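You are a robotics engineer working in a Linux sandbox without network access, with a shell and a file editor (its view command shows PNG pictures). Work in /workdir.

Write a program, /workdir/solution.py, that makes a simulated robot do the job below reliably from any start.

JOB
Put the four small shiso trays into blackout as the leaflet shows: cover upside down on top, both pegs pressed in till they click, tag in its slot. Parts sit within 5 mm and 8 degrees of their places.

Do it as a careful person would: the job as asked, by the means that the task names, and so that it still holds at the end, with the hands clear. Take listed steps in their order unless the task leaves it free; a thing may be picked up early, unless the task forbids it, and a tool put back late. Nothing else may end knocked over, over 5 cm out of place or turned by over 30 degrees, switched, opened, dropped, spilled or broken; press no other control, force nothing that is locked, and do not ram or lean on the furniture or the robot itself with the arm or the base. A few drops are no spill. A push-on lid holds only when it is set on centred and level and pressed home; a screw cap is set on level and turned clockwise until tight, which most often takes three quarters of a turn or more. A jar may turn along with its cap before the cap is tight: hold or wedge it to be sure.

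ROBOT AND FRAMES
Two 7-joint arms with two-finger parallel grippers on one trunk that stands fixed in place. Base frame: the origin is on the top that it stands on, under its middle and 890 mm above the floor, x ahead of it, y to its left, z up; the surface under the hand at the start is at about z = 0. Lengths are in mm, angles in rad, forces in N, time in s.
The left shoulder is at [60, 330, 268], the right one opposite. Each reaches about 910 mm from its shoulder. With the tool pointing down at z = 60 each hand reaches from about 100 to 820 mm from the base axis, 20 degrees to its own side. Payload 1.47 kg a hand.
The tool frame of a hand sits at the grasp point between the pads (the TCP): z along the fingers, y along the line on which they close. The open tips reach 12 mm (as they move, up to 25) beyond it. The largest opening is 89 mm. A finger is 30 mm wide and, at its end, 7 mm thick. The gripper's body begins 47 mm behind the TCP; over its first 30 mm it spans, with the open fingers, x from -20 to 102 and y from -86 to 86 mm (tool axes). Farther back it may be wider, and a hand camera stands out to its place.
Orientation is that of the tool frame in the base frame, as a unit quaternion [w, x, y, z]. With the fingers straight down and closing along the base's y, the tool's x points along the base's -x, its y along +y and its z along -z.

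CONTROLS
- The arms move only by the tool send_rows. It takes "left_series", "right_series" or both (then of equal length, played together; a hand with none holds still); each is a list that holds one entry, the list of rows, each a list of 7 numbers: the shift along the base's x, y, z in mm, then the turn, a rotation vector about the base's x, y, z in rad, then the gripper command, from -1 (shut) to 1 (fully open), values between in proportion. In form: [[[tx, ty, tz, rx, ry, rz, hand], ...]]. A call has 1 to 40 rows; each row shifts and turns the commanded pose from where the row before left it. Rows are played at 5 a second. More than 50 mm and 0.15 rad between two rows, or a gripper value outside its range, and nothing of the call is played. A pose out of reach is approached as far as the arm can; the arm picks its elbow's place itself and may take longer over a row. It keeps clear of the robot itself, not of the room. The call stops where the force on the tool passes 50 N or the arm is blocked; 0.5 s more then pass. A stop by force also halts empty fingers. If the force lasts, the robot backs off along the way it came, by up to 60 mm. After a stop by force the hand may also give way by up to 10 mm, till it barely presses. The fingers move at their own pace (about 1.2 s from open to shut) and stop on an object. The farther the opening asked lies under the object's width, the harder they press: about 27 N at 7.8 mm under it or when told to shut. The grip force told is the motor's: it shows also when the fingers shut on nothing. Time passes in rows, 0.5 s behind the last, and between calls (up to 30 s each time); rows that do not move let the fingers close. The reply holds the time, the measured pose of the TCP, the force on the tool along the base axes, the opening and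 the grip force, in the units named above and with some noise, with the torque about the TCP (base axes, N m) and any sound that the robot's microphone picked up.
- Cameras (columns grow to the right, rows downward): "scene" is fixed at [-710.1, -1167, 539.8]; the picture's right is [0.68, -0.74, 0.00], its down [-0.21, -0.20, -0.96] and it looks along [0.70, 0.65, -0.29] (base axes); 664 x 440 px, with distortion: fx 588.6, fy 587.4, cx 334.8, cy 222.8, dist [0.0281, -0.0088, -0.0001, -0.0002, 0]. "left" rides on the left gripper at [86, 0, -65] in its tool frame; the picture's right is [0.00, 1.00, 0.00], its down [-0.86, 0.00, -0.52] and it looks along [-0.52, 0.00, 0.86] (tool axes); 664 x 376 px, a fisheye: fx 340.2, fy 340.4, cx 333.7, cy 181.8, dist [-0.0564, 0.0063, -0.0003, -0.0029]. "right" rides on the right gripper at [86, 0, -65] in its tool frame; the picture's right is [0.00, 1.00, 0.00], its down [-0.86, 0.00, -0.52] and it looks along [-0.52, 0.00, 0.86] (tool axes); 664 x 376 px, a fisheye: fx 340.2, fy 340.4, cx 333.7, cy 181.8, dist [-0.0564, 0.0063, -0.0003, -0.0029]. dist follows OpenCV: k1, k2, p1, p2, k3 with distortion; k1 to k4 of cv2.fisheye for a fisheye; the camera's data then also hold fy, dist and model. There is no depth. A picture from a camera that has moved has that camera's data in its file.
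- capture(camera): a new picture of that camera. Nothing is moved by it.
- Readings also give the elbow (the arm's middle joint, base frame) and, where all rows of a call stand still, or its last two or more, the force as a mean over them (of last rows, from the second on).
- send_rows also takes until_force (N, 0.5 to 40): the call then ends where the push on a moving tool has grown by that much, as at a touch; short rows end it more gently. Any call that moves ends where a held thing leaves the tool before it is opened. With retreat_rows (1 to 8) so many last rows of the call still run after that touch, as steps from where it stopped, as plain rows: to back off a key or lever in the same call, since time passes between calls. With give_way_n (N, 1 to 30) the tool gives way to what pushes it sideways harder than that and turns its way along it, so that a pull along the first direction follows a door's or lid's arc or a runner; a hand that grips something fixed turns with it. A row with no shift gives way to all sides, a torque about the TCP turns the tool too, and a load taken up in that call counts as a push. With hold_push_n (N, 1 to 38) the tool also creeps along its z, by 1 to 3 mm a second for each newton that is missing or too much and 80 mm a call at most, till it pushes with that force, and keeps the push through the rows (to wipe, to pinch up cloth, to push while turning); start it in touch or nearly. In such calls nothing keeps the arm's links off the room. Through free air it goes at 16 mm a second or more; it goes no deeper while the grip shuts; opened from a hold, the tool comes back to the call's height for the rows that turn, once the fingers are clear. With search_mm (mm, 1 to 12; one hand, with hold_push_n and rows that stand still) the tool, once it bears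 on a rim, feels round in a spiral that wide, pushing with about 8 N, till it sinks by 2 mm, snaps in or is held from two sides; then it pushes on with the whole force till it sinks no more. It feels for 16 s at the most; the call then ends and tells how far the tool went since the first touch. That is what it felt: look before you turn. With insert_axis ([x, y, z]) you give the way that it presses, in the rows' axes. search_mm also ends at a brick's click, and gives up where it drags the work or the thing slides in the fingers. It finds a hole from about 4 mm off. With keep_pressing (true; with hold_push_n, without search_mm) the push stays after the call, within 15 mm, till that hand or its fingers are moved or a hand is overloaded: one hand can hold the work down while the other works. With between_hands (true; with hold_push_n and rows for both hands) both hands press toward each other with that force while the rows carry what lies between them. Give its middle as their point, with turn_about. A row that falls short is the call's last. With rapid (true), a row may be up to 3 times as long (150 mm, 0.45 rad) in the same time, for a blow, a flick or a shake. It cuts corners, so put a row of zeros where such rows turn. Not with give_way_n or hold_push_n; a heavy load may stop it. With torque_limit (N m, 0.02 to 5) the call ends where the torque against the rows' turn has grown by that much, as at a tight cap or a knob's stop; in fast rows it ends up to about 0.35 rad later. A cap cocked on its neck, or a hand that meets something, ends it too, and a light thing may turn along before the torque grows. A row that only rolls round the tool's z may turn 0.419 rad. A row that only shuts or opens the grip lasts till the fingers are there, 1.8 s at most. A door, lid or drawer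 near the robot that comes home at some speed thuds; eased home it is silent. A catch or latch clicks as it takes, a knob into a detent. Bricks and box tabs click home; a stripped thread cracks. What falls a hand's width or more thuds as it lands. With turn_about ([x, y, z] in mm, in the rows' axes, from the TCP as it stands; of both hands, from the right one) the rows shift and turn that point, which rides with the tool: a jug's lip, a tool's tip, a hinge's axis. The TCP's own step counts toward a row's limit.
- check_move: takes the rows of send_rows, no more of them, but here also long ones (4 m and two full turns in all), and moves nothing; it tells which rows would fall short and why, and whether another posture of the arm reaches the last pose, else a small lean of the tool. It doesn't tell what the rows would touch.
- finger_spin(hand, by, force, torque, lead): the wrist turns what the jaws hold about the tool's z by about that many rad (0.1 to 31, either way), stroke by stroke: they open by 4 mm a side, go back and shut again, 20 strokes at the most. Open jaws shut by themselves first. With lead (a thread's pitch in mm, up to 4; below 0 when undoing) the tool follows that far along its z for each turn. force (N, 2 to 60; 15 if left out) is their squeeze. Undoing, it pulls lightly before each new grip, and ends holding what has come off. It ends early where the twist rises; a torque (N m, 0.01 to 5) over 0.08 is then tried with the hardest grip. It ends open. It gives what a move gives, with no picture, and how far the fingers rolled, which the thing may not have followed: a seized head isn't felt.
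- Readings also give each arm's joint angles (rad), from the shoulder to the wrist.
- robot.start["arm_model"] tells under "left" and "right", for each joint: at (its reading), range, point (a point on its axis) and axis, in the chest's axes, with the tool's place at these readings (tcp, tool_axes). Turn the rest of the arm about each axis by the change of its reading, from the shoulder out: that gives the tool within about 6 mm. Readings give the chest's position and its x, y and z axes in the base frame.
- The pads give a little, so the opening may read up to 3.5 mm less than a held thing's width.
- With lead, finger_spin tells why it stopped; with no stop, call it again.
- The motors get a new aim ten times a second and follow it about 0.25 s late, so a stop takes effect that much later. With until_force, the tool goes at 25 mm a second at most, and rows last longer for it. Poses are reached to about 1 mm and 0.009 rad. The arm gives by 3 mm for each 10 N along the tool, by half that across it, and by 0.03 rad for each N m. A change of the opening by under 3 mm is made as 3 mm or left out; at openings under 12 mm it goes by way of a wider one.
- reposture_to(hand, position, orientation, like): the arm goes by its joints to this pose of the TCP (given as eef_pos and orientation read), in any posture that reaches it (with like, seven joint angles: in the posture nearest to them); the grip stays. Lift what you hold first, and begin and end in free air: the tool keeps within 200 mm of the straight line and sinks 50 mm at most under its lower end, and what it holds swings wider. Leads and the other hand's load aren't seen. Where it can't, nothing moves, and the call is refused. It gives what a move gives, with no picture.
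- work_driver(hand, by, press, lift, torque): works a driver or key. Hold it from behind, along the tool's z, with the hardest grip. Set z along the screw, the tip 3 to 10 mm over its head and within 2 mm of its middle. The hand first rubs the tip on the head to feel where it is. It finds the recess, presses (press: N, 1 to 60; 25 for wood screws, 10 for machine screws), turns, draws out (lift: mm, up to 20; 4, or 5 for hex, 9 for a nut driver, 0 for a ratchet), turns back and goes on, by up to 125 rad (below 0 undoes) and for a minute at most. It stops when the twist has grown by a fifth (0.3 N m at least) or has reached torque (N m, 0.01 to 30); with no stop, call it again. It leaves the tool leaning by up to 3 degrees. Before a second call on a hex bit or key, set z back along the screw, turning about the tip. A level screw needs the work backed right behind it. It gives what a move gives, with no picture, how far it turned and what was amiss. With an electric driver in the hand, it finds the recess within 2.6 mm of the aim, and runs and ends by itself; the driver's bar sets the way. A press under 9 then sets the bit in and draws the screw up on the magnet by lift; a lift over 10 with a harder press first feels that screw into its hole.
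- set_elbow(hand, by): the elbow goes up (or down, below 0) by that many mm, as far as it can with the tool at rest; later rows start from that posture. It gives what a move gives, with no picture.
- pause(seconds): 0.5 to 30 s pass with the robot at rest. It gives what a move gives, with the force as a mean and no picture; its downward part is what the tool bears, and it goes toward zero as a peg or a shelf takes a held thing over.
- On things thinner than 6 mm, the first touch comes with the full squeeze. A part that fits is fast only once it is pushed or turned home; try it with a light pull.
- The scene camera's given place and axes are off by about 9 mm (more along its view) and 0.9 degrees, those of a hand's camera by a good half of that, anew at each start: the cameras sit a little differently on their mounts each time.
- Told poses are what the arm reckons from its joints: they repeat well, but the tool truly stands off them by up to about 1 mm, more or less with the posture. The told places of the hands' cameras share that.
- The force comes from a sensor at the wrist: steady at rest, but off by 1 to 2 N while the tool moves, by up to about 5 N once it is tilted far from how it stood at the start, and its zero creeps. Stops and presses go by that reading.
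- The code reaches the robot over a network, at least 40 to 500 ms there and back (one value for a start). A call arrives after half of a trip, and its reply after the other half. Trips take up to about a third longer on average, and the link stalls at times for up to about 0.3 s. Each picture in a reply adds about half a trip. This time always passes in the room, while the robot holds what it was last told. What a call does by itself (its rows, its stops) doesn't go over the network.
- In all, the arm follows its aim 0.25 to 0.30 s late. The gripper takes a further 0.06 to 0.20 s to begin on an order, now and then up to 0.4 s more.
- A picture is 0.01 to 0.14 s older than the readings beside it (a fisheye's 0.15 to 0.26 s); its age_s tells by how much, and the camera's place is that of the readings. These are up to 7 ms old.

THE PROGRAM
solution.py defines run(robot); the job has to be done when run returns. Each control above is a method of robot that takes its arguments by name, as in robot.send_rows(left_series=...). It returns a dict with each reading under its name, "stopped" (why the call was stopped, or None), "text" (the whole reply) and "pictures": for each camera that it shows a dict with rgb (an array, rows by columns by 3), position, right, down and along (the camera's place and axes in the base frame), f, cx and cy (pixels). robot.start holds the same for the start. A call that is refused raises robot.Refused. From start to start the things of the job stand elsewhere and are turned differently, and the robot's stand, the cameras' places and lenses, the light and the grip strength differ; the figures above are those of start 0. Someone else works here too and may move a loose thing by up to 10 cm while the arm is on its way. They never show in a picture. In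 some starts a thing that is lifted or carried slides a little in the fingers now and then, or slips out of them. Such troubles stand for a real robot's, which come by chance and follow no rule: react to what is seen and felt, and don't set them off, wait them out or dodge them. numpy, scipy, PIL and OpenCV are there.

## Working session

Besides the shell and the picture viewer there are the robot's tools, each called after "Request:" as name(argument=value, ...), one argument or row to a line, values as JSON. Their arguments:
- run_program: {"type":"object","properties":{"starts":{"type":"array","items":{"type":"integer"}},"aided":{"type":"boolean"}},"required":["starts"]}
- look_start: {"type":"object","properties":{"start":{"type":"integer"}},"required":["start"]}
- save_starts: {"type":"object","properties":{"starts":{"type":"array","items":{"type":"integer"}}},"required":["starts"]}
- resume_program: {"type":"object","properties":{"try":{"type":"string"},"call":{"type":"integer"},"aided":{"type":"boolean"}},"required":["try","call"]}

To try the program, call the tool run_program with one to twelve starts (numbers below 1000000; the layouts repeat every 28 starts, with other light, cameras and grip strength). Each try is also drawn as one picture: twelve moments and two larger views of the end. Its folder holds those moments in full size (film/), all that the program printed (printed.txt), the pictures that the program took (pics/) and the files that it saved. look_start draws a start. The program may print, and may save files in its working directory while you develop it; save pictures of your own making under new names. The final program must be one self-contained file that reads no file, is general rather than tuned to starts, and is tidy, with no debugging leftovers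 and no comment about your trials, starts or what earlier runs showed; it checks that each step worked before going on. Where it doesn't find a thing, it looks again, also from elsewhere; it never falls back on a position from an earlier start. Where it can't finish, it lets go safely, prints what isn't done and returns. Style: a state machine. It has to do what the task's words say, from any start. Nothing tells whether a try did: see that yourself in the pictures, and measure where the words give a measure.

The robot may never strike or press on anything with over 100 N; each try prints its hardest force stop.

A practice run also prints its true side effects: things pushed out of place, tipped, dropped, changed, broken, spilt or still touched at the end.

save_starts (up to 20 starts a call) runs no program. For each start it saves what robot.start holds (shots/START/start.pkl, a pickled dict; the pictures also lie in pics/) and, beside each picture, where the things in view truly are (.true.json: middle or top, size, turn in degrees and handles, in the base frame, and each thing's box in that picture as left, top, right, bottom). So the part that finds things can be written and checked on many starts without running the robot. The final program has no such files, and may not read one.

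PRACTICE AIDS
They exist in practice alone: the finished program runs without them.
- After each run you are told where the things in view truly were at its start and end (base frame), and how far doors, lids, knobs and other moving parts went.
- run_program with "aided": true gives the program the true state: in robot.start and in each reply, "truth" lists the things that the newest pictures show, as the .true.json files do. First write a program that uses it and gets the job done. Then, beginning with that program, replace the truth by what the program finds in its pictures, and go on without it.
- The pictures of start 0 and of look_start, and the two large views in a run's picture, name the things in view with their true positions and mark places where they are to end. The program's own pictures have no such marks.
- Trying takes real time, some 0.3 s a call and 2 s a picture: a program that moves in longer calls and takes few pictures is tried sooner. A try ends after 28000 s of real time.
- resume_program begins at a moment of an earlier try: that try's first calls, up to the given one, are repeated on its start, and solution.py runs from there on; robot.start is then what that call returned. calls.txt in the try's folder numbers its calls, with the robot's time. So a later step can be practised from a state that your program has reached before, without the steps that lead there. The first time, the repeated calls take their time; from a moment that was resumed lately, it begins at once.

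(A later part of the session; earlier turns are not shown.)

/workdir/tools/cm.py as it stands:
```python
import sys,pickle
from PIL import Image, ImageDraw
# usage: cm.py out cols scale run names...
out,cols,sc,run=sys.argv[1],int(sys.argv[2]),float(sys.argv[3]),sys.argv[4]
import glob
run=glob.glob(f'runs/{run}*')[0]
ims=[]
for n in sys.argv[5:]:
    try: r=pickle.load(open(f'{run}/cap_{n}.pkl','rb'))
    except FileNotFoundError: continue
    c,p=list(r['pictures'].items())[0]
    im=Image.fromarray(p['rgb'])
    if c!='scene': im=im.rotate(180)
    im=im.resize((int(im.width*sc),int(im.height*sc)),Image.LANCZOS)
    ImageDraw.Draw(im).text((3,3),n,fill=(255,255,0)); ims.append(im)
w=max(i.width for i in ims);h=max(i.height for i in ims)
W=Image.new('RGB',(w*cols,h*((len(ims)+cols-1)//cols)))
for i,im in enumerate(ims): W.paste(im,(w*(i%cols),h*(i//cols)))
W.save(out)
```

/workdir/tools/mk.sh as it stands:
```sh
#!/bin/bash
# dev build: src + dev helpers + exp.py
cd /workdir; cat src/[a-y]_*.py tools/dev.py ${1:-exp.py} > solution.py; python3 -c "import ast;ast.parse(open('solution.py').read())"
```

Request:
run_program(
  starts=[0,1,2,3,4,5],
  aided=true,
)

```text
start 0: the program ran to its end; ended at 766 s after 467 calls; force stops 0; side effects: none; picture: runs/033_start0/film.png
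truly, at the start (base frame, mm): square watering tray middle [326.0, -191.0, 28.0], turned -90.0 degrees; small shiso tray middle [280.0, 184.0, 40.0], turned -91.0 degrees; small shiso tray middle [418.0, 44.0, 40.0], turned 0.0 degrees; small shiso tray middle [280.0, 44.0, 40.0], turned 91.0 degrees; small shiso tray middle [479.0, 182.0, 40.0], turned 108.0 degrees; square cover tray middle [295.0, -588.0, 28.0], turned -157.0 degrees; crop tag middle [182.0, 189.0, 37.0], turned -90.0 degrees; rim peg middle [185.0, -7.0, 17.0], turned 174.0 degrees; rim peg middle [209.0, 110.0, 17.0], turned -83.0 degrees; misting bottle trigger middle [269.0, 358.0, 184.0], turned to -0.0 degrees (shut 0.0, open 20.0); tray work board middle [319.0, -211.0, 17.0], turned -90.0 degrees; misting bottle middle [239.0, 363.0, 114.0], turned 170.0 degrees; blackout leaflet middle [595.0, -203.0, 133.0], turned -91.0 degrees
truly, at the end (base frame, mm): square watering tray middle [326.0, -191.0, 28.0], turned -90.0 degrees; small shiso tray middle [386.0, -135.0, 46.0], turned -90.0 degrees; small shiso tray middle [389.0, -242.0, 46.0], turned 90.0 degrees; small shiso tray middle [281.0, -242.0, 46.0], turned 90.0 degrees; square cover tray middle [294.0, -139.0, 67.0], turned 95.0 degrees; crop tag middle [182.0, 189.0, 37.0], turned -90.0 degrees; rim peg middle [268.0, -387.0, 17.0], turned 87.0 degrees; rim peg middle [212.0, 110.0, 17.0], turned 6.0 degrees; tray work board middle [319.0, -211.0, 17.0], turned -90.0 degrees; blackout leaflet middle [595.0, -203.0, 133.0], turned -91.0 degrees
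truly, parts that move: misting bottle trigger turns from 0 (shut) to 20 (open) degrees: -0 at the start, -0 to -0 on the way, -0 at the end
0.2] w 39.9 []
lay_cover: Trouble: the fingers missed cover
== recover cover 601.4
   plan right 0.2 tilt 25 args [4.71, 0.0]
   see 48 cover [294.0, -139.0, 67.0] 95.0 166 change [ 0.24 -0.52  0.02]
== lay_cover cover 612.5
   plan right -0.5 tilt 0 args [1.0, 0.09, 0.0, 0.0, -1.0, 0.0, 0.0, 0.0]
   see 49 cover [294.0, -139.0, 67.0] 95.0 166 change [-1.04  0.12  0.48]
      send_rows right {'until_force': 5} 628.8 [281.3, 0.0, 67.0] F [-0.7, -0.4, 0.0] w 39.9 []
lay_cover: Trouble: the fingers missed cover
== recover cover 630.7
   plan right 0.2 tilt 25 args [4.71, 0.0]
   see 50 cover [294.0, -139.0, 67.0] 95.0 166 change [-0.17  0.33 -0.68]
== lay_cover cover 641.9
   plan right -0.4 tilt 0 args [1.0, -0.35, 0.0, 0.0, -1.0, 0.0, 0.0, 0.0]
   see 51 cover [294.0, -139.0, 67.0] 95.0 166 change [0.7  0.44 0.34]
      send_rows right {'until_force': 5} 658.0 [281.4, 0.5, 67.3] F [-0.4, -0.4, 0.1] w 40.2 []
lay_cover: Trouble: the fingers missed cover
== recover cover 660.1
   plan right 0.2 tilt 25 args [4.71, 0.0]
   see 52 cover [294.0, -139.0, 67.0] 95.0 166 change [-0.38 -0.4   0.17]
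== lay_cover cover 671.4
   plan right -0.5 tilt 0 args [1.0, 0.09, 0.0, 0.0, -1.0, 0.0, 0.0, 0.0]
   see 53 cover [294.0, -139.0, 67.0] 95.0 166 change [ 0.78  1.04 -0.09]
      send_rows right {'until_force': 5} 688.9 [281.7, 1.7, 67.0] F [-0.6, -0.3, -0.4] w 40.2 []
lay_cover: Trouble: the fingers missed cover
== recover cover 691.0
   plan right 0.2 tilt 25 args [5.5, 0.0]
   see 54 cover [294.0, -139.0, 67.0] 95.0 166 change [-0.75 -1.26 -0.05]
== lay_cover cover 701.8
   plan right -0.5 tilt 0 args [1.0, 0.09, 0.0, 0.0, -1.0, 0.0, 0.0, 0.0]
   see 55 cover [294.0, -139.0, 67.0] 95.0 166 change [0.42 0.06 0.04]
      send_rows right {'until_force': 5} 719.0 [281.6, 0.5, 67.2] F [-0.7, -0.3, -0.1] w 39.9 []
lay_cover: Trouble: the fingers missed cover
== recover cover 721.0
   plan right 0.2 tilt 25 args [5.5, 0.0]
   see 56 cover [294.0, -139.0, 67.0] 95.0 166 change [-1.07  0.52 -0.13]
== lay_cover cover 732.1
   plan right -0.5 tilt 0 args [1.0, 0.52, 0.0, 0.0, -1.0, 0.0, 0.0, 0.0]
   see 57 cover [294.0, -139.0, 67.0] 95.0 166 change [ 0.3  -0.12  0.34]
      send_rows right {'until_force': 5} 749.2 [281.0, 0.8, 67.6] F [-0.5, -0.4, -0.2] w 40.2 []
lay_cover: Trouble: the fingers missed cover
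== recover cover 751.3
   plan right 0.2 tilt 25 args [5.5, 0.0]
   see 58 cover [294.0, -139.0, 67.0] 95.0 166 change [ 1.   -0.29 -0.4 ]
Not done: cover, peg 1, peg 2, tag

start 1: the program ran to its end; ended at 720 s after 401 calls; force stops 1, the hardest at 50 N; side effects: none; picture: runs/033_start1/film.png
truly, at the start (base frame, mm): square watering tray middle [331.0, -180.0, 28.0], turned -90.0 degrees; small shiso tray middle [285.0, 195.0, 40.0], turned -91.0 degrees; small shiso tray middle [423.0, 55.0, 40.0], turned 0.0 degrees; small shiso tray middle [285.0, 55.0, 40.0], turned 91.0 degrees; small shiso tray middle [499.0, 314.0, 32.0], turned 169.0 degrees; square cover tray middle [284.0, -564.0, 28.0], turned -22.0 degrees; crop tag middle [187.0, 200.0, 37.0], turned -90.0 degrees; rim peg middle [171.0, 19.0, 17.0], turned 17.0 degrees; rim peg middle [185.0, 145.0, 17.0], turned 152.0 degrees; misting bottle trigger middle [269.0, 358.0, 184.0], turned to -0.0 degrees (shut 0.0, open 20.0); tray work board middle [325.0, -200.0, 17.0], turned -90.0 degrees; misting bottle middle [239.0, 363.0, 114.0], turned 170.0 degrees; blackout leaflet middle [595.0, -200.0, 133.0], turned -90.0 degrees
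truly, at the end (base frame, mm): square watering tray middle [333.0, -179.0, 28.0], turned -90.0 degrees; small shiso tray middle [397.0, -124.0, 46.0], turned -90.0 degrees; small shiso tray middle [286.0, -124.0, 46.0], turned -1.0 degrees; small shiso tray middle [397.0, -234.0, 46.0], turned 90.0 degrees; small shiso tray middle [286.0, -234.0, 46.0], turned 179.0 degrees; square cover tray middle [342.0, -179.0, 68.0], turned 89.0 degrees; crop tag middle [211.0, -179.0, 51.0], turned 90.0 degrees; rim peg middle [341.0, -314.0, 54.0], turned -133.0 degrees; rim peg middle [342.0, -46.0, 54.0], turned 60.0 degrees
truly, parts that move: misting bottle trigger turns from 0 (shut) to 20 (open) degrees: -0 at the start, -0 to -0 on the way, -0 at the end
6, 128.2] F [0.1, 0.0, -0.2] w 2.8 ['stops so far: 1, the hardest at 50 N']
      send_rows right {'until_force': 3} 688.9 [211.9, -174.1, 118.2] F [0.3, 0.0, -0.2] w 2.8 ['stops so far: 1, the hardest at 50 N']
      send_rows right {} 690.5 [212.2, -175.1, 118.3] F [0.2, -0.1, -0.1] w 2.8 ['stops so far: 1, the hardest at 50 N']
      send_rows right {'until_force': 5} 692.4 [211.9, -174.5, 114.7] F [-0.3, -0.4, -0.1] w 3.2 ['stops so far: 1, the hardest at 50 N', 'stopped in row 6 (right hand): TOUCH']
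      send_rows right {} 693.9 [212.6, -174.8, 118.5] F [0.1, 0.0, -0.1] w 3.2 ['stops so far: 1, the hardest at 50 N']
      send_rows right {} 695.4 [211.1, -174.5, 118.2] F [0.1, -0.2, 0.0] w 2.8 ['stops so far: 1, the hardest at 50 N']
      send_rows right {'until_force': 5} 699.8 [211.2, -174.4, 94.6] F [0.2, 0.0, 0.7] w 2.8 ['stops so far: 1, the hardest at 50 N', 'stopped in row 18 (right hand): TOUCH']
      send_rows right {} 701.8 [211.2, -174.4, 94.6] F [0.1, 0.0, -0.1] w 14.0 ['stops so far: 1, the hardest at 50 N']
      send_rows right {} 703.6 [211.1, -175.2, 159.9] F [0.2, -0.1, -0.1] w 14.0 ['stops so far: 1, the hardest at 50 N']
   see 49 tray [333.0, -179.0, 28.0] -90.0 0 change [-0.33 -0.2  -0.01]
   see 49 tag [211.0, -179.0, 51.0] 90.0 0 change [-1.4   0.31  0.36]
== check_all all 705.0
      reposture_to left {} 706.9 [233.7, 783.9, 337.6] F [-0.1, -0.2, 0.3] w 43.6 ['stops so far: 1, the hardest at 50 N']
      send_rows right {} 709.6 [211.1, -175.2, 159.7] F [0.4, 0.3, 0.0] w 88.8 ['stops so far: 1, the hardest at 50 N']
      reposture_to right {} 711.5 [238.3, -74.9, 237.4] F [0.4, -0.6, 0.1] w 88.8 ['stops so far: 1, the hardest at 50 N']
      send_rows right {} 713.0 [238.3, -75.0, 237.4] F [0.3, 0.0, 0.0] w 88.8 ['stops so far: 1, the hardest at 50 N']
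   plan right 0.2 tilt 25 args [2.36, 0.87]
   see 50 tray [333.0, -179.0, 28.0] -90.0 0 change [-0.77  0.4   0.21]
   see 50 cover [342.0, -179.0, 68.0] 89.0 180 change [ 0.84  1.33 -0.46]
   see 50 tag [211.0, -179.0, 51.0] 90.0 0 change [ 2.73  0.03 -0.1 ]
   see 50 peg 1 [341.0, -314.0, 54.0] -133.0 0 change [-1.38  0.97  0.16]
   see 50 peg 2 [342.0, -46.0, 54.0] 60.0 0 change [ 0.1  -0.82  0.26]
      reposture_to left {} 715.9 [233.7, 784.0, 337.6] F [-0.1, -0.2, 0.2] w 43.6 ['stops so far: 1, the hardest at 50 N']
      reposture_to right {} 719.4 [234.7, -783.0, 337.9] F [0.3, -0.2, 0.0] w 88.8 ['stops so far: 1, the hardest at 50 N']
The blackout set is complete.

start 2: the program ran to its end; ended at 610 s after 365 calls; force stops 0; side effects: none; picture: runs/033_start2/film.png
truly, at the start (base frame, mm): square watering tray middle [325.0, -123.0, 28.0], turned -91.0 degrees; small shiso tray middle [342.0, 289.0, 40.0], turned 4.0 degrees; small shiso tray middle [420.0, 111.0, 40.0], turned -1.0 degrees; small shiso tray middle [282.0, 113.0, 40.0], turned 90.0 degrees; small shiso tray middle [501.0, 285.0, 38.0], turned 14.0 degrees; square cover tray middle [369.0, -530.0, 28.0], turned -180.0 degrees; crop tag middle [186.0, 259.0, 37.0], turned -91.0 degrees; rim peg middle [185.0, 174.0, 29.0], turned -91.0 degrees; rim peg middle [148.0, 121.0, 9.0], turned -179.0 degrees; misting bottle trigger middle [269.0, 408.0, 184.0], turned to -0.0 degrees (shut 0.0, open 20.0); blackout leaflet middle [595.0, -150.0, 133.0], turned -90.0 degrees; tray work board middle [318.0, -143.0, 17.0], turned -91.0 degrees; misting bottle middle [239.0, 413.0, 114.0], turned 170.0 degrees
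truly, at the end (base frame, mm): square watering tray middle [325.0, -123.0, 28.0], turned -91.0 degrees; square cover tray middle [334.0, -123.0, 68.0], turned -91.0 degrees; crop tag middle [203.0, -122.0, 51.0], turned 89.0 degrees; rim peg middle [332.0, -257.0, 54.0], turned -121.0 degrees; rim peg middle [336.0, 11.0, 54.0], turned 59.0 degrees; misting bottle middle [239.0, 413.0, 114.0], turned 170.0 degrees
truly, parts that move: misting bottle trigger turns from 0 (shut) to 20 (open) degrees: -0 at the start, -0 to -0 on the way, -0 at the end
   see 40 cover [334.0, -123.0, 68.0] -91.0 180 change [ 0.31 -0.47 -0.29]
   see 40 peg 2 [336.0, 12.0, 61.0] 62.0 2 change [1.07 0.27 0.26]
== press_peg peg 2 484.4
   plan left 0.2 tilt 0 args [-0.52, 0.0, -1.0]
      send_rows left {'until_force': 24} 498.0 [339.9, 6.1, 101.8] F [-0.3, 0.4, 2.7] w 0.0 ['stopped in row 20 (left hand): TOUCH']
      send_rows left {'until_force': 27} 503.2 [341.2, 7.6, 101.2] F [-0.7, 0.8, 3.5] w 0.0 ['stopped in row 16 (left hand): TOUCH']
   see 41 peg 2 [336.0, 11.0, 59.0] 62.0 0 change [-0.57 -1.22 -2.03]
== press_peg peg 2 508.6
   plan left 0.1 tilt 0 args [2.09, 0.0, 1.0]
      send_rows left {'until_force': 24} 519.6 [339.8, 5.9, 101.4] F [-0.9, 0.0, 3.0] w 0.0 ['stopped in row 19 (left hand): TOUCH']
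      send_rows left {'until_force': 27} 524.9 [339.0, 5.8, 101.3] F [-1.0, 0.3, 3.0] w 0.0 ['stopped in row 16 (left hand): TOUCH']
   see 42 peg 2 [336.0, 11.0, 59.0] 59.0 0 change [-0.05  0.42 -0.17]
== press_peg peg 2 530.3
   plan left 0.1 tilt 0 args [-1.57, 0.0, -1.0]
      send_rows left {'until_force': 24} 541.5 [336.1, 10.2, 96.2] F [0.2, 0.6, 1.3] w 0.0 ['heard: snap', 'stopped in row 21 (left hand): TOUCH']
   see 43 peg 2 [336.0, 11.0, 54.0] 59.0 0 change [ 0.24 -0.52 -4.98]
== insert_tag tag 545.6
   plan right 1.2 tilt 20 args [3.0, 0.0]
   see 44 tag [186.0, 259.0, 37.0] -91.0 0 change [-0.54 -0.23  0.29]
      send_rows right {'until_force': 5} 569.1 [185.0, 254.5, 77.7] F [-0.2, 1.1, 0.4] w 14.1 []
   plan right 0.7 tilt 20 args [3.0, 3.14]
   see 45 tray [325.0, -123.0, 28.0] -91.0 0 change [-0.2   0.29 -0.21]
   see 45 tag [202.0, -120.0, 115.0] 89.0 0 change [-0.27  1.63  0.61]
== seek tag 582.8 [ 202.61 -117.91  112.96]
      send_rows right {'until_force': 3} 586.2 [203.2, -118.0, 114.8] F [0.0, -0.4, -1.6] w 2.9 []
      send_rows right {'until_force': 5} 593.2 [202.8, -117.8, 91.8] F [0.2, 0.2, 2.7] w 2.9 []
   see 46 tray [325.0, -123.0, 28.0] -91.0 0 change [0.33 0.04 0.51]
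   see 46 tag [203.0, -122.0, 51.0] 89.0 0 change [ 1.08 -0.04  0.92]
== check_all all 598.2
   plan right 0.2 tilt 25 args [2.36, 0.87]
   see 47 tray [325.0, -123.0, 28.0] -91.0 0 change [ 0.02 -0.21 -0.14]
   see 47 cover [334.0, -123.0, 68.0] -91.0 180 change [0.06 0.66 0.23]
   see 47 tag [203.0, -122.0, 51.0] 89.0 0 change [-1.4  -0.69 -0.14]
   see 47 peg 1 [332.0, -257.0, 54.0] -121.0 0 change [-0.79  0.5   0.08]
   see 47 peg 2 [336.0, 11.0, 54.0] 59.0 0 change [-0.2   0.45  0.02]
The blackout set is complete.

start 3: the program ran to its end; ended at 596 s after 350 calls; force stops 0; side effects: none; picture: runs/033_start3/film.png
truly, at the start (base frame, mm): square watering tray middle [331.0, -180.0, 28.0], turned -90.0 degrees; small shiso tray middle [285.0, 215.0, 40.0], turned -76.0 degrees; small shiso tray middle [423.0, 55.0, 40.0], turned 0.0 degrees; small shiso tray middle [285.0, 55.0, 40.0], turned 91.0 degrees; small shiso tray middle [463.0, 320.0, 32.0], turned -106.0 degrees; square cover tray middle [276.0, -580.0, 28.0], turned 89.0 degrees; crop tag middle [187.0, 200.0, 37.0], turned -90.0 degrees; rim peg middle [187.0, 115.0, 29.0], turned -90.0 degrees; rim peg middle [187.0, 55.0, 29.0], turned -90.0 degrees; misting bottle trigger middle [269.0, 358.0, 184.0], turned to -0.0 degrees (shut 0.0, open 20.0); misting bottle middle [239.0, 363.0, 114.0], turned 170.0 degrees; tray work board middle [325.0, -200.0, 17.0], turned -90.0 degrees; blackout leaflet middle [600.0, -198.0, 133.0], turned -89.0 degrees
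truly, at the end (base frame, mm): square watering tray middle [333.0, -179.0, 28.0], turned -90.0 degrees; small shiso tray middle [397.0, -124.0, 46.0], turned -90.0 degrees; small shiso tray middle [286.0, -124.0, 46.0], turned 0.0 degrees; small shiso tray middle [396.0, -232.0, 46.0], turned 90.0 degrees; small shiso tray middle [287.0, -232.0, 46.0], turned -90.0 degrees; square cover tray middle [341.0, -179.0, 68.0], turned -90.0 degrees; crop tag middle [210.0, -179.0, 51.0], turned 90.0 degrees; rim peg middle [341.0, -313.0, 54.0], turned 73.0 degrees; rim peg middle [341.0, -45.0, 54.0], turned -95.0 degrees
truly, parts that move: misting bottle trigger turns from 0 (shut) to 20 (open) degrees: -0 at the start, -0 to -0 on the way, -0 at the end
 0.0]
   see 38 tray [332.0, -180.0, 28.0] -90.0 0 change [1.14 2.05 0.09]
   see 38 cover [340.0, -180.0, 68.0] -89.0 180 change [-1.8   0.42 -0.03]
   see 38 peg 2 [340.0, -46.0, 127.0] -90.0 1 change [-1.33  0.73  0.77]
== seek peg 2 495.8 [338.24 -46.41  98.76]
      send_rows right {'until_force': 3} 499.8 [338.6, -46.0, 101.3] F [0.9, 0.2, 0.8] w 17.6 []
      send_rows right {'until_force': 5} 503.2 [338.4, -46.5, 93.6] F [0.9, 0.0, 1.0] w 17.6 []
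== seek peg 2 504.6 [342.7  -45.21  92.73]
      send_rows right {'until_force': 5} 509.4 [342.5, -45.6, 89.4] F [0.1, -0.1, 0.9] w 17.6 ['stopped in row 6 (right hand): TOUCH']
   see 39 tray [332.0, -180.0, 28.0] -90.0 0 change [-0.61 -1.36  0.15]
   see 39 cover [341.0, -179.0, 68.0] -90.0 180 change [ 1.24  0.45 -0.02]
   see 39 peg 2 [341.0, -45.0, 62.0] -90.0 4 change [-0.13 -1.   -0.69]
== press_peg peg 2 514.2
   plan right 0.1 tilt 0 args [-0.52, 0.0, -1.0]
      send_rows right {'until_force': 24} 528.8 [345.5, -40.3, 103.7] F [-0.5, -1.2, 5.9] w 0.0 ['stopped in row 20 (right hand): TOUCH']
      send_rows right {'until_force': 27} 534.1 [342.0, -42.1, 94.7] F [-5.5, -1.3, 26.0] w 0.0 ['heard: snap']
   see 40 peg 2 [341.0, -45.0, 54.0] -95.0 0 change [ 0.87  0.64 -7.81]
== insert_tag tag 540.0
   plan right 0.7 tilt 20 args [2.0, 0.0]
   see 41 tag [187.0, 200.0, 37.0] -90.0 0 change [ 0.31 -0.25 -0.04]
      send_rows right {'until_force': 5} 553.5 [187.7, 195.5, 78.4] F [0.8, 0.3, 0.1] w 14.0 []
   plan right 1.2 tilt 20 args [2.0, 3.14]
   see 42 tray [333.0, -179.0, 28.0] -90.0 0 change [ 1.5   1.   -0.18]
   see 42 tag [209.0, -181.0, 106.0] 90.0 2 change [ 0.02 -2.05 -9.34]
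== seek tag 564.9 [ 211.16 -172.48  122.88]
      send_rows right {'until_force': 3} 568.6 [211.9, -172.5, 124.3] F [0.9, 0.2, 1.2] w 2.7 []
      send_rows right {'until_force': 5} 575.8 [210.7, -172.4, 100.7] F [0.9, -0.5, 4.0] w 2.7 []
   see 43 tray [333.0, -179.0, 28.0] -90.0 0 change [-0.8 -0.4  0.5]
   see 43 tag [210.0, -179.0, 51.0] 90.0 0 change [-1.96 -0.07  0.32]
== check_all all 580.6
   plan right 0.2 tilt 25 args [4.71, 0.87]
   see 44 tray [333.0, -179.0, 28.0] -90.0 0 change [ 0.54  0.77 -0.34]
   see 44 cover [341.0, -179.0, 68.0] -90.0 180 change [0.13 0.33 0.3 ]
   see 44 tag [210.0, -179.0, 51.0] 90.0 0 change [1.1  1.09 0.42]
   see 44 peg 1 [341.0, -313.0, 54.0] 73.0 0 change [-0.64  1.54 -0.13]
   see 44 peg 2 [341.0, -45.0, 54.0] -95.0 0 change [-0.81  0.01  0.04]
The blackout set is complete.

start 4: the program ran to its end; ended at 1054 s after 624 calls; force stops 0; side effects: none; picture: runs/033_start4/film.png
truly, at the start (base frame, mm): square watering tray middle [318.0, -75.0, 28.0], turned 8.0 degrees; small shiso tray middle [350.0, 305.0, 40.0], turned 71.0 degrees; small shiso tray middle [423.0, 155.0, 40.0], turned 0.0 degrees; small shiso tray middle [285.0, 155.0, 40.0], turned 91.0 degrees; small shiso tray middle [503.0, 331.0, 37.0], turned -6.0 degrees; square cover tray middle [307.0, -485.0, 28.0], turned -161.0 degrees; crop tag middle [187.0, 300.0, 37.0], turned -90.0 degrees; rim peg middle [187.0, 215.0, 29.0], turned -90.0 degrees; rim peg middle [187.0, 117.0, 17.0], turned -106.0 degrees; misting bottle trigger middle [269.0, 458.0, 184.0], turned to -0.0 degrees (shut 0.0, open 20.0); blackout leaflet middle [595.0, -100.0, 133.0], turned -90.0 degrees; misting bottle middle [239.0, 463.0,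 114.0], turned 170.0 degrees; tray work board middle [325.0, -100.0, 17.0], turned -90.0 degrees
truly, at the end (base frame, mm): square watering tray middle [324.0, -71.0, 28.0], turned 9.0 degrees; square cover tray middle [323.0, -62.0, 68.0], turned -171.0 degrees; crop tag middle [187.0, 300.0, 37.0], turned -90.0 degrees; rim peg middle [190.0, -83.0, 54.0], turned 9.0 degrees; rim peg middle [455.0, -41.0, 54.0], turned 65.0 degrees; blackout leaflet middle [595.0, -100.0, 133.0], turned -90.0 degrees; tray work board middle [325.0, -100.0, 17.0], turned -90.0 degrees
truly, parts that move: misting bottle trigger turns from 0 (shut) to 20 (open) degrees: -0 at the start, -0 to -0 on the way, -0 at the end
31 -0.17]
== place_peg peg 2 907.9
== peg_to_tray peg 2 907.9
   plan left 0.5 tilt 0 args [0.0, 4.71]
   see 61 peg 2 [455.0, -41.0, 54.0] 65.0 0 change [ 0.08 -0.04  0.15]
      send_rows left {'until_force': 5} 928.0 [455.5, -40.5, 85.2] F [-0.5, -0.3, -0.2] w 26.0 ['stopped in row 6 (left hand): TOUCH']
place_peg: Trouble: the fingers met something above peg 2
== recover peg 2 928.0
   plan left 0.2 tilt 25 args [3.93, 0.0]
   see 62 peg 2 [455.0, -41.0, 54.0] 65.0 0 change [ 0.3  -0.05  0.2 ]
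== place_peg peg 2 939.2
== peg_to_tray peg 2 939.2
   plan right 0.4 tilt 0 args [0.0, 4.71]
   see 63 peg 2 [455.0, -41.0, 54.0] 65.0 0 change [-0.23  0.09 -0.26]
      send_rows right {'until_force': 5} 958.5 [455.2, -40.9, 85.0] F [0.4, -1.4, 1.1] w 26.0 ['stopped in row 7 (right hand): TOUCH']
place_peg: Trouble: the fingers met something above peg 2
== recover peg 2 958.5
   plan right 0.2 tilt 25 args [2.36, 0.0]
   see 64 peg 2 [455.0, -41.0, 54.0] 65.0 0 change [-0.12 -0.68  0.21]
== place_peg peg 2 969.6
== peg_to_tray peg 2 969.6
   plan left 0.6 tilt 0 args [0.0, 4.71]
   see 65 peg 2 [455.0, -41.0, 54.0] 65.0 0 change [-0.37  0.31 -0.03]
      send_rows left {'until_force': 5} 987.3 [454.7, -41.2, 85.0] F [-0.8, 0.0, -0.2] w 26.4 ['stopped in row 7 (left hand): TOUCH']
place_peg: Trouble: the fingers met something above peg 2
== recover peg 2 987.3
   plan right 0.3 tilt 25 args [0.79, 0.0]
   see 66 peg 2 [455.0, -41.0, 54.0] 65.0 0 change [ 0.93  0.21 -0.43]
== place_peg peg 2 998.6
== peg_to_tray peg 2 998.6
   plan left 0.4 tilt 0 args [0.0, 4.71]
   see 67 peg 2 [455.0, -41.0, 54.0] 65.0 0 change [0.01 0.4  0.11]
      send_rows left {'until_force': 5} 1015.2 [455.4, -41.4, 85.2] F [-1.2, -0.4, -0.4] w 26.0 ['stopped in row 6 (left hand): TOUCH']
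place_peg: Trouble: the fingers met something above peg 2
== recover peg 2 1015.2
   plan left 0.2 tilt 25 args [3.93, 0.0]
   see 68 peg 2 [455.0, -41.0, 54.0] 65.0 0 change [ 0.21 -0.58  0.05]
== place_peg peg 2 1026.4
== peg_to_tray peg 2 1026.4
   plan left 0.3 tilt 0 args [0.0, 4.71]
   see 69 peg 2 [455.0, -41.0, 54.0] 65.0 0 change [-0.4   0.31  0.24]
      send_rows left {'until_force': 5} 1039.4 [455.2, -41.7, 84.9] F [-0.9, 0.1, -0.1] w 25.5 ['stopped in row 6 (left hand): TOUCH']
place_peg: Trouble: the fingers met something above peg 2
== recover peg 2 1039.4
   plan left 0.2 tilt 25 args [4.71, 0.0]
   see 70 peg 2 [455.0, -41.0, 54.0] 65.0 0 change [-1.02  1.19 -0.14]
Not done: peg 2, tag

start 5: the program ran to its end; ended at 684 s after 371 calls; force stops 0; side effects: none; picture: runs/033_start5/film.png
truly, at the start (base frame, mm): square watering tray middle [324.0, -210.0, 28.0], turned 86.0 degrees; small shiso tray middle [285.0, 195.0, 40.0], turned -91.0 degrees; small shiso tray middle [471.0, 101.0, 40.0], turned 161.0 degrees; small shiso tray middle [295.0, 38.0, 40.0], turned -176.0 degrees; small shiso tray middle [578.0, 274.0, 32.0], turned 165.0 degrees; square cover tray middle [313.0, -570.0, 28.0], turned 92.0 degrees; crop tag middle [187.0, 200.0, 37.0], turned -90.0 degrees; rim peg middle [187.0, 115.0, 29.0], turned -90.0 degrees; rim peg middle [208.0, 53.0, 17.0], turned 169.0 degrees; blackout leaflet middle [602.0, -206.0, 133.0], turned -89.0 degrees; misting bottle trigger middle [269.0, 358.0, 184.0], turned to -0.0 degrees (shut 0.0, open 20.0); tray work board middle [325.0, -200.0, 17.0], turned -90.0 degrees; misting bottle middle [239.0, 363.0, 114.0], turned 170.0 degrees
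truly, at the end (base frame, mm): square watering tray middle [324.0, -209.0, 28.0], turned 87.0 degrees; square cover tray middle [315.0, -208.0, 68.0], turned -93.0 degrees; crop tag middle [446.0, -215.0, 51.0], turned -93.0 degrees; rim peg middle [308.0, -342.0, 54.0], turned 73.0 degrees; rim peg middle [323.0, -74.0, 54.0], turned 97.0 degrees
truly, parts that move: misting bottle trigger turns from 0 (shut) to 20 (open) degrees: -0 at the start, -0 to -0 on the way, -0 at the end
-0.7, -0.4] w 25.9 []
   plan right 0.6 tilt 45 args [3.0, 0.0]
   see 41 tray [324.0, -209.0, 28.0] 87.0 0 change [-1.3   1.08  0.09]
   see 41 cover [316.0, -209.0, 68.0] -94.0 180 change [-0.59 -0.08 -0.32]
   see 41 peg 2 [325.0, -76.0, 128.0] 97.0 2 change [-0.25 -1.1   0.79]
== seek peg 2 581.6 [326.19 -53.14  91.23]
      send_rows right {'until_force': 3} 586.0 [325.8, -52.4, 93.1] F [2.3, -0.5, -0.2] w 17.8 []
      send_rows right {'until_force': 5} 591.3 [326.1, -52.8, 87.0] F [1.6, -0.8, 0.1] w 17.8 ['stopped in row 6 (right hand): TOUCH']
== seek peg 2 592.8 [323.13 -52.17  85.37]
      send_rows right {'until_force': 5} 597.9 [324.0, -52.8, 80.2] F [4.1, -1.9, 1.9] w 17.8 []
   see 42 tray [324.0, -209.0, 28.0] 87.0 0 change [ 1.12 -0.2   0.02]
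   see 42 cover [315.0, -208.0, 68.0] -93.0 180 change [-0.19  0.94  0.13]
   see 42 peg 2 [323.0, -74.0, 61.0] 97.0 2 change [ 0.36  1.42 -0.07]
== press_peg peg 2 603.1
   plan right 0.2 tilt 0 args [-1.05, 0.0, -1.0]
      send_rows right {'until_force': 24} 620.0 [324.5, -70.8, 96.1] F [-0.1, -2.6, 7.0] w 0.0 ['heard: snap', 'stopped in row 22 (right hand): TOUCH']
   see 43 peg 2 [323.0, -74.0, 54.0] 97.0 0 change [ 0.24 -0.52 -6.98]
== insert_tag tag 624.8
   plan right 0.4 tilt 0 args [0.0, 0.0]
   see 44 tag [187.0, 201.0, 37.0] -90.0 0 change [-0.54  0.77  0.29]
      send_rows right {'until_force': 5} 641.1 [186.1, 200.8, 75.0] F [0.4, -0.2, 0.2] w 14.1 []
   plan right 0.7 tilt 0 args [0.0, 3.14]
   see 45 tray [324.0, -209.0, 28.0] 87.0 0 change [-1.58  0.13 -0.38]
   see 45 tag [446.0, -216.0, 115.0] -93.0 0 change [-0.1   1.12 -0.33]
== seek tag 652.1 [ 445.33 -216.03  110.26]
      send_rows right {'until_force': 3} 656.2 [445.5, -216.2, 112.3] F [0.2, -0.1, 0.2] w 3.0 []
      send_rows right {'until_force': 5} 663.8 [446.5, -215.7, 88.7] F [0.1, -0.3, 0.9] w 3.0 ['stopped in row 18 (right hand): TOUCH']
   see 46 tray [324.0, -209.0, 28.0] 87.0 0 change [0.33 0.04 0.51]
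   see 46 tag [446.0, -215.0, 51.0] -93.0 0 change [1.27 1.47 0.92]
== check_all all 668.9
   plan right 0.2 tilt 25 args [1.57, 0.87]
   see 47 tray [324.0, -209.0, 28.0] 87.0 0 change [ 0.02 -0.21 -0.14]
   see 47 cover [315.0, -208.0, 68.0] -93.0 180 change [-0.24  0.23  0.07]
   see 47 tag [446.0, -215.0, 51.0] -93.0 0 change [-1.4  -0.69 -0.14]
   see 47 peg 1 [308.0, -342.0, 54.0] 73.0 0 change [-0.99  2.    0.12]
   see 47 peg 2 [323.0, -74.0, 54.0] 97.0 0 change [-0.2   0.45  0.02]
The blackout set is complete.
```

```bash
cd /workdir; for k in 0 1 2 3 4 5; do echo "--- $k"; grep -B2 "^[a-z_]*: \(Slipped\|Moved\|Trouble\|Unreach\)" runs/033_start$k/printed.txt | grep -v "^--" | cut -c1-170 | head -14; done; echo; grep -n -B12 -A3 -m1 "hardest at 50" runs/033_start1/printed.txt | cut -c1-260
```

```text
--- 0
   see 22 purple [387.0, -136.0, 130.0] -90.0 0 change [-1.46  0.76 -1.3 ]
      send_rows right {'until_force': 3} 229.1 [392.2, -136.2, 92.7] F [0.0, -0.4, -1.2] w 17.5 ['stopped in row 7 (right hand): TOUCH']
seat_pot: Trouble: the purple tray does not sink into its place
   plan left 1.1 tilt 58 args [1.0, 0.0]
   see 34 peg 2 [212.0, 110.0, 17.0] 6.0 90 change [2.92 0.4  0.22]
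place_peg: Moved: the way has to be planned anew
   plan right 1.5 tilt 0 args [7.0, 0.0]
   see 35 peg 1 [184.0, -10.0, 17.0] -111.0 90 change [-0.77 -3.53 -0.27]
place_peg: Moved: the way has to be planned anew
   see 36 peg 1 [184.0, -10.0, 17.0] -111.0 90 change [0.82 0.46 0.15]
      send_rows right {'until_force': 5} 427.6 [182.7, -15.4, 48.5] F [-0.1, -0.6, 1.1] w 44.1 ['stopped in row 5 (right hand): TOUCH']
place_peg: Trouble: the fingers met something above peg 1
   see 41 cover [294.0, -139.0, 67.0] 95.0 166 change [-41.95  52.74  -1.31]
   see 41 peg 1 [334.0, -325.0, 125.0] -140.0 3 change [-1.1  -0.24 -1.94]
--- 1
   plan right 1.5 tilt 25 args [6.0, 0.0]
   see 31 peg 1 [171.0, 21.0, 17.0] 92.0 90 change [ 0.53  2.15 -0.02]
place_peg: Moved: the way has to be planned anew
   plan right 1.8 tilt 0 args [1.0, 0.0]
   see 38 peg 2 [187.0, 147.0, 17.0] 63.0 90 change [ 2.37  3.53 -0.18]
place_peg: Moved: the way has to be planned anew
   see 39 peg 2 [187.0, 147.0, 17.0] 63.0 90 change [-1.12 -1.18  0.03]
      send_rows right {'until_force': 5} 526.0 [187.0, 147.2, 40.2] F [2.2, 0.3, -2.7] w 44.0 ['stopped in row 6 (right hand): TOUCH']
place_peg: Trouble: the fingers met something above peg 2
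--- 2
   plan right 0.9 tilt 45 args [3.0, 0.0]
   see 37 peg 2 [272.0, 97.0, 17.0] 89.0 90 change [ 0.63 -0.29 -0.56]
place_peg: Moved: the way has to be planned anew
--- 3
   plan left 0.6 tilt 0 args [3.67, 0.0, 1.0, 1.57, 0.0]
   see 18 blue [552.0, 345.0, 32.0] -107.0 0 change [89.36 25.02 -0.05]
seat_pot: Moved: the way has to be planned anew
--- 4
   see 19 blue [378.0, -112.0, 132.0] 9.0 8 change [-0.61  1.91  0.55]
      send_rows left {'until_force': 3} 195.3 [378.8, -115.0, 90.4] F [-1.0, 0.2, -1.5] w 17.6 ['stopped in row 8 (left hand): TOUCH']
seat_pot: Trouble: the blue tray does not sink into its place
   see 22 blue [379.0, -113.0, 131.0] 8.0 8 change [ 1.7  -0.01  0.19]
      send_rows left {'until_force': 3} 247.2 [378.4, -113.8, 91.1] F [-0.6, 0.0, -1.1] w 17.6 ['stopped in row 7 (left hand): TOUCH']
seat_pot: Trouble: the blue tray does not sink into its place
   see 25 blue [378.0, -115.0, 131.0] 7.0 7 change [-1.89 -1.32 -0.52]
      send_rows left {'until_force': 3} 298.6 [379.6, -111.4, 91.9] F [-1.1, 0.1, 0.2] w 17.6 ['stopped in row 6 (left hand): TOUCH']
seat_pot: Trouble: the blue tray does not sink into its place
   plan right 1.0 tilt 0 args [2.0, 0.0]
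   see 44 peg 2 [189.0, 116.0, 17.0] -20.0 90 change [ 2.5  -1.35 -0.19]
place_peg: Moved: the way has to be planned anew
      send_rows right {'until_force': 27} 715.0 [456.5, -42.1, 98.5] F [0.2, -0.2, 24.0] w 0.0 []
      send_rows right {} 716.3 [449.6, -49.2, 96.3] F [3.5, 0.7, 6.9] w 0.0 ['heard: snap']
--- 5
      send_rows right {'until_force': 5} 162.8 [472.1, 101.8, 82.1] F [-0.1, -0.3, -0.3] w 44.0 []
      send_rows right {} 167.0 [471.4, 101.2, 173.5] F [0.1, -0.5, -0.1] w 0.0 ['stopped in row 6 (right hand): the held thing left the tool; the commanded pose is now th
seat_pot: Slipped: stopped in row 6 (right hand): the held thing left the tool; the commanded pose is now the measured one
   plan left 1.2 tilt 0 args [2.0, 0.0]
   see 37 peg 2 [208.0, 53.0, 17.0] 172.0 90 change [ 0.91 -0.91 -0.44]
place_peg: Moved: the way has to be planned anew

142-== seek peg 2 599.5 [341.21 -27.18  91.63]
143-      send_rows right {'until_force': 3} 604.0 [341.2, -27.9, 93.8] F [0.2, 0.0, -0.3] w 17.6 []
144-      send_rows right {'until_force': 5} 608.8 [341.3, -26.9, 87.2] F [-2.0, -1.0, 2.3] w 17.6 []
145-== seek peg 2 610.4 [341.78 -26.96  85.66]
146-      send_rows right {'until_force': 5} 615.1 [342.0, -26.7, 85.7] F [-1.0, -0.5, 0.9] w 17.6 ['stopped in row 4 (right hand): TOUCH']
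147-      send_rows right {'until_force': 5} 621.8 [343.7, -26.5, 80.6] F [-1.2, -0.3, 2.9] w 17.6 []
148-   see 45 tray [332.0, -180.0, 28.0] -90.0 0 change [ 0.63 -0.32 -0.18]
149-   see 45 cover [342.0, -180.0, 68.0] 90.0 180 change [1.15 0.02 0.33]
150-   see 45 peg 2 [342.0, -46.0, 61.0] 60.0 2 change [-1.33 -0.26 -0.39]
151-== press_peg peg 2 626.8
152-   plan right 0.2 tilt 0 args [2.09, 0.0, 1.0]
153-      send_rows right {'until_force': 24} 642.2 [344.8, -41.9, 103.0] F [-1.2, -2.1, 4.1] w 0.0 ['stopped in row 18 (right hand): TOUCH']
154:      send_rows right {'until_force': 27} 648.8 [343.7, -42.6, 96.5] F [-0.2, -2.3, 5.1] w 0.0 ['heard: snap', 'stops so far: 1, the hardest at 50 N', 'stopped in row 17 (right hand): the force on the tool passed its limit at 50 N (the readings are from af
155-      send_rows right {} 650.3 [343.0, -42.8, 96.7] F [0.6, 0.0, 0.3] w 0.0 ['stops so far: 1, the hardest at 50 N']
156-      send_rows right {} 652.2 [343.0, -42.9, 161.6] F [0.3, -0.2, -0.3] w 0.0 ['stops so far: 1, the hardest at 50 N']
157-   see 46 peg 2 [342.0, -46.0, 54.0] 60.0 0 change [ 0.7   0.44 -6.66]
```

```bash
cd /workdir && grep -A62 -m1 "== lay_cover" runs/033_start0/printed.txt | cut -c1-200
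```

```text
== lay_cover cover 321.6
   plan right 1.4 tilt 55 args [-1.0, -0.35, 0.0, 0.96, -1.0, 0.0, 0.0, 0.0]
   see 31 cover [295.0, -588.0, 28.0] -157.0 0 change [-0.    0.27  0.08]
      send_rows right {'until_force': 5} 337.8 [161.9, -644.1, 60.0] F [-0.3, -0.5, 0.1] w 39.9 []
== gauge_hang cover 350.1
      send_rows right {'until_force': 3} 352.5 [335.1, -329.2, 306.1] F [0.2, -0.5, -0.2] w 25.5 ['stopped in row 9 (right hand): TOUCH']
    hang -0.4956501078709976
      send_rows right {'until_force': 4} 363.0 [334.9, -50.8, 72.3] F [-0.1, -0.6, 0.9] w 25.5 ['stopped in row 6 (right hand): TOUCH']
   plan right 0.3 tilt 25 args [0.79, 0.87]
   see 32 tray [326.0, -191.0, 28.0] -90.0 0 change [ 1.01 -0.3  -0.06]
   see 32 cover [335.0, -191.0, 68.0] 90.0 180 change [ 0.34  0.32 -3.85]
   plan left 0.3 tilt 25 args [4.71, 0.0]
   see 33 tray [326.0, -191.0, 28.0] -90.0 0 change [-0.61 -0.13 -0.24]
   see 33 cover [335.0, -191.0, 68.0] 90.0 180 change [ 0.35 -1.02  0.56]
== place_peg peg 1 386.6
== peg_to_tray peg 1 386.6
   plan left 1.1 tilt 58 args [1.0, 0.0]
   see 34 peg 2 [212.0, 110.0, 17.0] 6.0 90 change [2.92 0.4  0.22]
place_peg: Moved: the way has to be planned anew
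== place_peg peg 1 396.7
== shift_peg peg 1 396.7
   plan right 1.5 tilt 0 args [7.0, 0.0]
   see 35 peg 1 [184.0, -10.0, 17.0] -111.0 90 change [-0.77 -3.53 -0.27]
place_peg: Moved: the way has to be planned anew
== place_peg peg 1 414.4
== shift_peg peg 1 414.4
   plan right 0.8 tilt 0 args [3.0, 0.0]
   see 36 peg 1 [184.0, -10.0, 17.0] -111.0 90 change [0.82 0.46 0.15]
      send_rows right {'until_force': 5} 427.6 [182.7, -15.4, 48.5] F [-0.1, -0.6, 1.1] w 44.1 ['stopped in row 5 (right hand): TOUCH']
place_peg: Trouble: the fingers met something above peg 1
== recover peg 1 427.6
   plan right 0.3 tilt 25 args [2.36, 0.0]
   see 37 peg 1 [184.0, -10.0, 17.0] -111.0 90 change [-0.97 -0.05  0.28]
== place_peg peg 1 440.1
== shift_peg peg 1 440.1
   plan right 1.0 tilt 0 args [4.0, 0.0]
   see 38 peg 1 [184.0, -10.0, 17.0] -111.0 90 change [-0.07  0.12 -0.28]
      send_rows right {'until_force': 5} 451.6 [181.1, -8.5, 34.5] F [-0.2, -0.3, 0.1] w 25.9 []
   plan right 1.7 tilt 0 args [4.0, 0.0]
      send_rows right {'until_force': 3} 467.6 [272.4, -391.0, 34.3] F [-0.2, -0.4, 0.9] w 17.8 ['stopped in row 8 (right hand): TOUCH']
   see 39 peg 1 [269.0, -387.0, 17.0] 90.0 90 change [0.28 3.38 0.12]
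== place_peg peg 1 472.0
== peg_to_tray peg 1 472.0
   plan right 2.3 tilt 45 args [3.0, 0.0]
   see 40 peg 1 [269.0, -387.0, 17.0] 90.0 90 change [ 0.63 -0.29 -0.56]
      send_rows right {'until_force': 5} 490.1 [291.0, -387.7, 38.0] F [0.6, -0.3, 0.0] w 26.2 []
   plan right 0.7 tilt 45 args [3.0, 0.0]
   see 41 tray [326.0, -191.0, 28.0] -90.0 0 change [0.45 1.51 0.08]
   see 41 cover [294.0, -139.0, 67.0] 95.0 166 change [-41.95  52.74  -1.31]
   see 41 peg 1 [334.0, -325.0, 125.0] -140.0 3 change [-1.1  -0.24 -1.94]
place_peg: Trouble: the cover is out of place
== recover peg 1 502.2
      send_rows right {'until_force': 4} 514.8 [290.0, -388.2, 38.5] F [-0.1, -0.5, 1.2] w 17.5 []
   plan right 0.3 tilt 25 args [3.93, 0.0]
   see 42 peg 1 [268.0, -387.0, 17.0] 87.0 90 change [-0.13  0.42 -0.64]
== lay_cover cover 526.7
   plan right -0.5 tilt 0 args [1.0, 0.09, 0.0, 0.0, -1.0, 0.0, 0.0, 0.0]
   see 43 cover [294.0, -139.0, 67.0] 95.0 166 change [ 0.24 -0.55 -0.02]
      send_rows right {'until_force': 5} 541.8 [280.8, 0.4, 67.1] F [-0.1, -0.2, 0.0] w 40.2 []
lay_cover: Trouble: the fingers missed cover
== recover cover 543.6
   plan right 0.2 tilt 25 args [4.71, 0.0]
   see 44 cover [294.0, -139.0, 67.0] 95.0 166 change [ 0.51 -0.48 -0.03]
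```

```bash
cd /workdir && python3 - <<'E'
import pickle
for n in range(33,43):
    c=pickle.load(open(f'runs/033_start0/cap_{n:03d}.pkl','rb')); print(n,c['state']['t'],c['names'],[(t['centre'],t['yaw'],t['tilt']) for t in c['truth'] if 'cover' in t['name']])
E
python3 tools/cm.py /tmp/m.png 3 0.8 033_start0 036 037 038 039 040 041; grep -A12 "^[0-9]* 46[0-9]\.\|^[0-9]* 47[0-9]\." runs/033_start0/calls.txt | head -30
```

```text
33 386.6 ('tray', 'cover') [([335.0, -191.0, 68.0], 90.0, 180)]
34 396.7 ('peg 2',) [([335.0, -191.0, 68.0], 90.0, 180)]
35 414.4 ('peg 1',) [([289.0, -145.0, 67.0], 93.0, 168)]
36 422.8 ('peg 1',) [([289.0, -145.0, 67.0], 93.0, 168)]
37 440.1 ('peg 1',) [([294.0, -139.0, 68.0], 95.0, 166)]
38 448.0 ('peg 1',) [([294.0, -139.0, 68.0], 95.0, 166)]
39 472.0 ('peg 1',) [([294.0, -139.0, 67.0], 95.0, 166)]
40 484.9 ('peg 1',) [([294.0, -139.0, 67.0], 95.0, 166)]
41 502.2 ('tray', 'cover', 'peg 1') [([294.0, -139.0, 67.0], 95.0, 166)]
42 526.7 ('peg 1',) [([294.0, -139.0, 67.0], 95.0, 166)]
278 460.7 s reposture_to
279 462.3 s reposture_to
280 463.6 s send_rows
281 465.3 s send_rows
282 467.6 s send_rows
283 469.1 s send_rows
284 470.8 s send_rows
285 472.0 s pause
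286 472.2 s capture
287 473.4 s reposture_to
288 475.9 s reposture_to
289 478.4 s reposture_to
290 480.4 s reposture_to
291 482.4 s reposture_to
292 483.7 s send_rows
293 484.9 s pause
294 485.1 s capture
295 486.9 s send_rows
296 488.2 s send_rows
297 490.1 s send_rows
298 492.1 s send_rows
299 494.2 s send_rows
300 496.1 s reposture_to
301 497.9 s reposture_to
```

View /tmp/m.png

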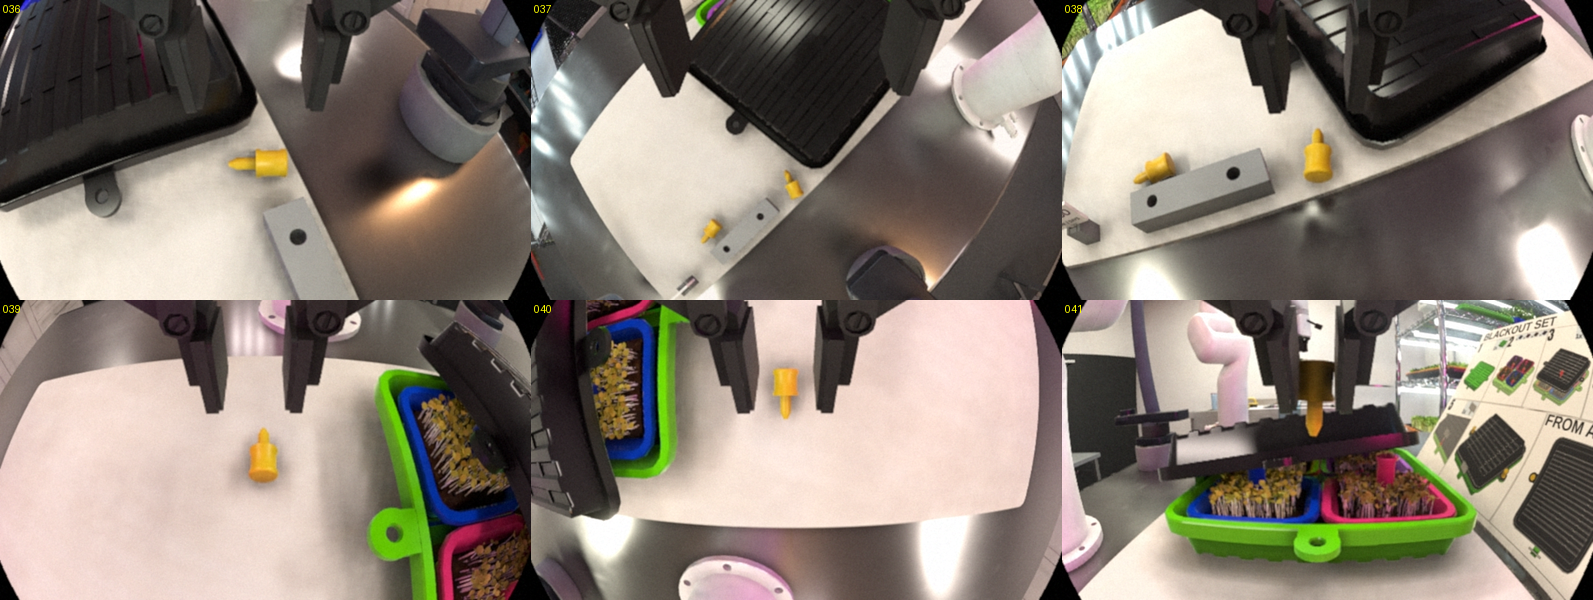

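```bash
cd /workdir && awk '$2>390 && $2<416' runs/033_start0/calls.txt; cat > exp.py <<'E'
def run(robot):
    r=robot.start
    print(r['t'],r['left_eef_pos'],r['left_joint angles'],r['right_eef_pos'],r['right_joint angles'])
    r=robot.capture(camera='scene'); print([(t['centre'],t['yaw'],t['tilt']) for t in r['truth'] if 'cover' in t['name']])
E
tools/mk.sh exp.py; python3 - <<'E'
import pickle
for n in (34,35):
    c=pickle.load(open(f'/workdir/runs/033_start0/cap_{n:03d}.pkl','rb'))['state']; print(c['left_joint angles'],c['right_joint angles'],c['left_eef_pos'],c['right_eef_pos'])
E
```

```text
235 390.2 s send_rows
236 392.2 s reposture_to
237 394.1 s reposture_to
238 395.4 s send_rows
239 396.7 s pause
240 396.8 s capture
241 402.9 s reposture_to
242 405.8 s reposture_to
243 408.1 s send_rows
244 411.2 s reposture_to
245 413.3 s send_rows
246 414.4 s pause
247 414.6 s capture
[-0.284, 0.361, 0.77, 2.313, 0.326, 1.421, -2.651] [0.588, -0.724, -1.309, 1.705, -0.679, 1.583, -1.211] [232.8, 113.1, 100.7] [233.9, -783.9, 338.1]
[0.593, -0.726, -1.309, 1.702, -0.679, 1.588, -1.21] [1.695, -0.298, -0.534, 2.721, -0.237, 0.693, -0.106] [234.8, 782.9, 338.2] [182.7, -27.2, 99.8]
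```

Request:
resume_program(
  try="033_start0",
  call=243,
  aided=true,
)

```text
start 0: the program ran to its end; ended at 408 s after 1 calls; force stops 0; side effects: none; picture: runs/034_start0/film.png
truly, at the start (base frame, mm): square watering tray middle [326.0, -191.0, 28.0], turned -90.0 degrees; small shiso tray middle [280.0, 184.0, 40.0], turned -91.0 degrees; small shiso tray middle [418.0, 44.0, 40.0], turned 0.0 degrees; small shiso tray middle [280.0, 44.0, 40.0], turned 91.0 degrees; small shiso tray middle [479.0, 182.0, 40.0], turned 108.0 degrees; square cover tray middle [295.0, -588.0, 28.0], turned -157.0 degrees; crop tag middle [182.0, 189.0, 37.0], turned -90.0 degrees; rim peg middle [185.0, -7.0, 17.0], turned 174.0 degrees; rim peg middle [209.0, 110.0, 17.0], turned -83.0 degrees; misting bottle trigger middle [269.0, 358.0, 184.0], turned to -0.0 degrees (shut 0.0, open 20.0); tray work board middle [319.0, -211.0, 17.0], turned -90.0 degrees; misting bottle middle [239.0, 363.0, 114.0], turned 170.0 degrees; blackout leaflet middle [595.0, -203.0, 133.0], turned -91.0 degrees
truly, at the end (base frame, mm): square watering tray middle [326.0, -191.0, 28.0], turned -90.0 degrees; small shiso tray middle [390.0, -137.0, 46.0], turned -90.0 degrees; small shiso tray middle [280.0, -136.0, 46.0], turned 0.0 degrees; small shiso tray middle [390.0, -245.0, 46.0], turned 90.0 degrees; small shiso tray middle [280.0, -247.0, 46.0], turned 90.0 degrees; square cover tray middle [335.0, -191.0, 68.0], turned 90.0 degrees; crop tag middle [182.0, 189.0, 37.0], turned -90.0 degrees; rim peg middle [184.0, -10.0, 17.0], turned -111.0 degrees; rim peg middle [212.0, 110.0, 17.0], turned 6.0 degrees
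truly, parts that move: misting bottle trigger turns from 0 (shut) to 20 (open) degrees: -0 at the start, -0 to -0 on the way, -0 at the end
408.1 [234.5, 783.1, 338.4] [0.593, -0.726, -1.309, 1.702, -0.679, 1.588, -1.21] [233.9, -784.1, 337.7] [0.588, -0.724, -1.309, 1.705, -0.679, 1.581, -1.211]
[([335.0, -191.0, 68.0], 90.0, 180)]
```

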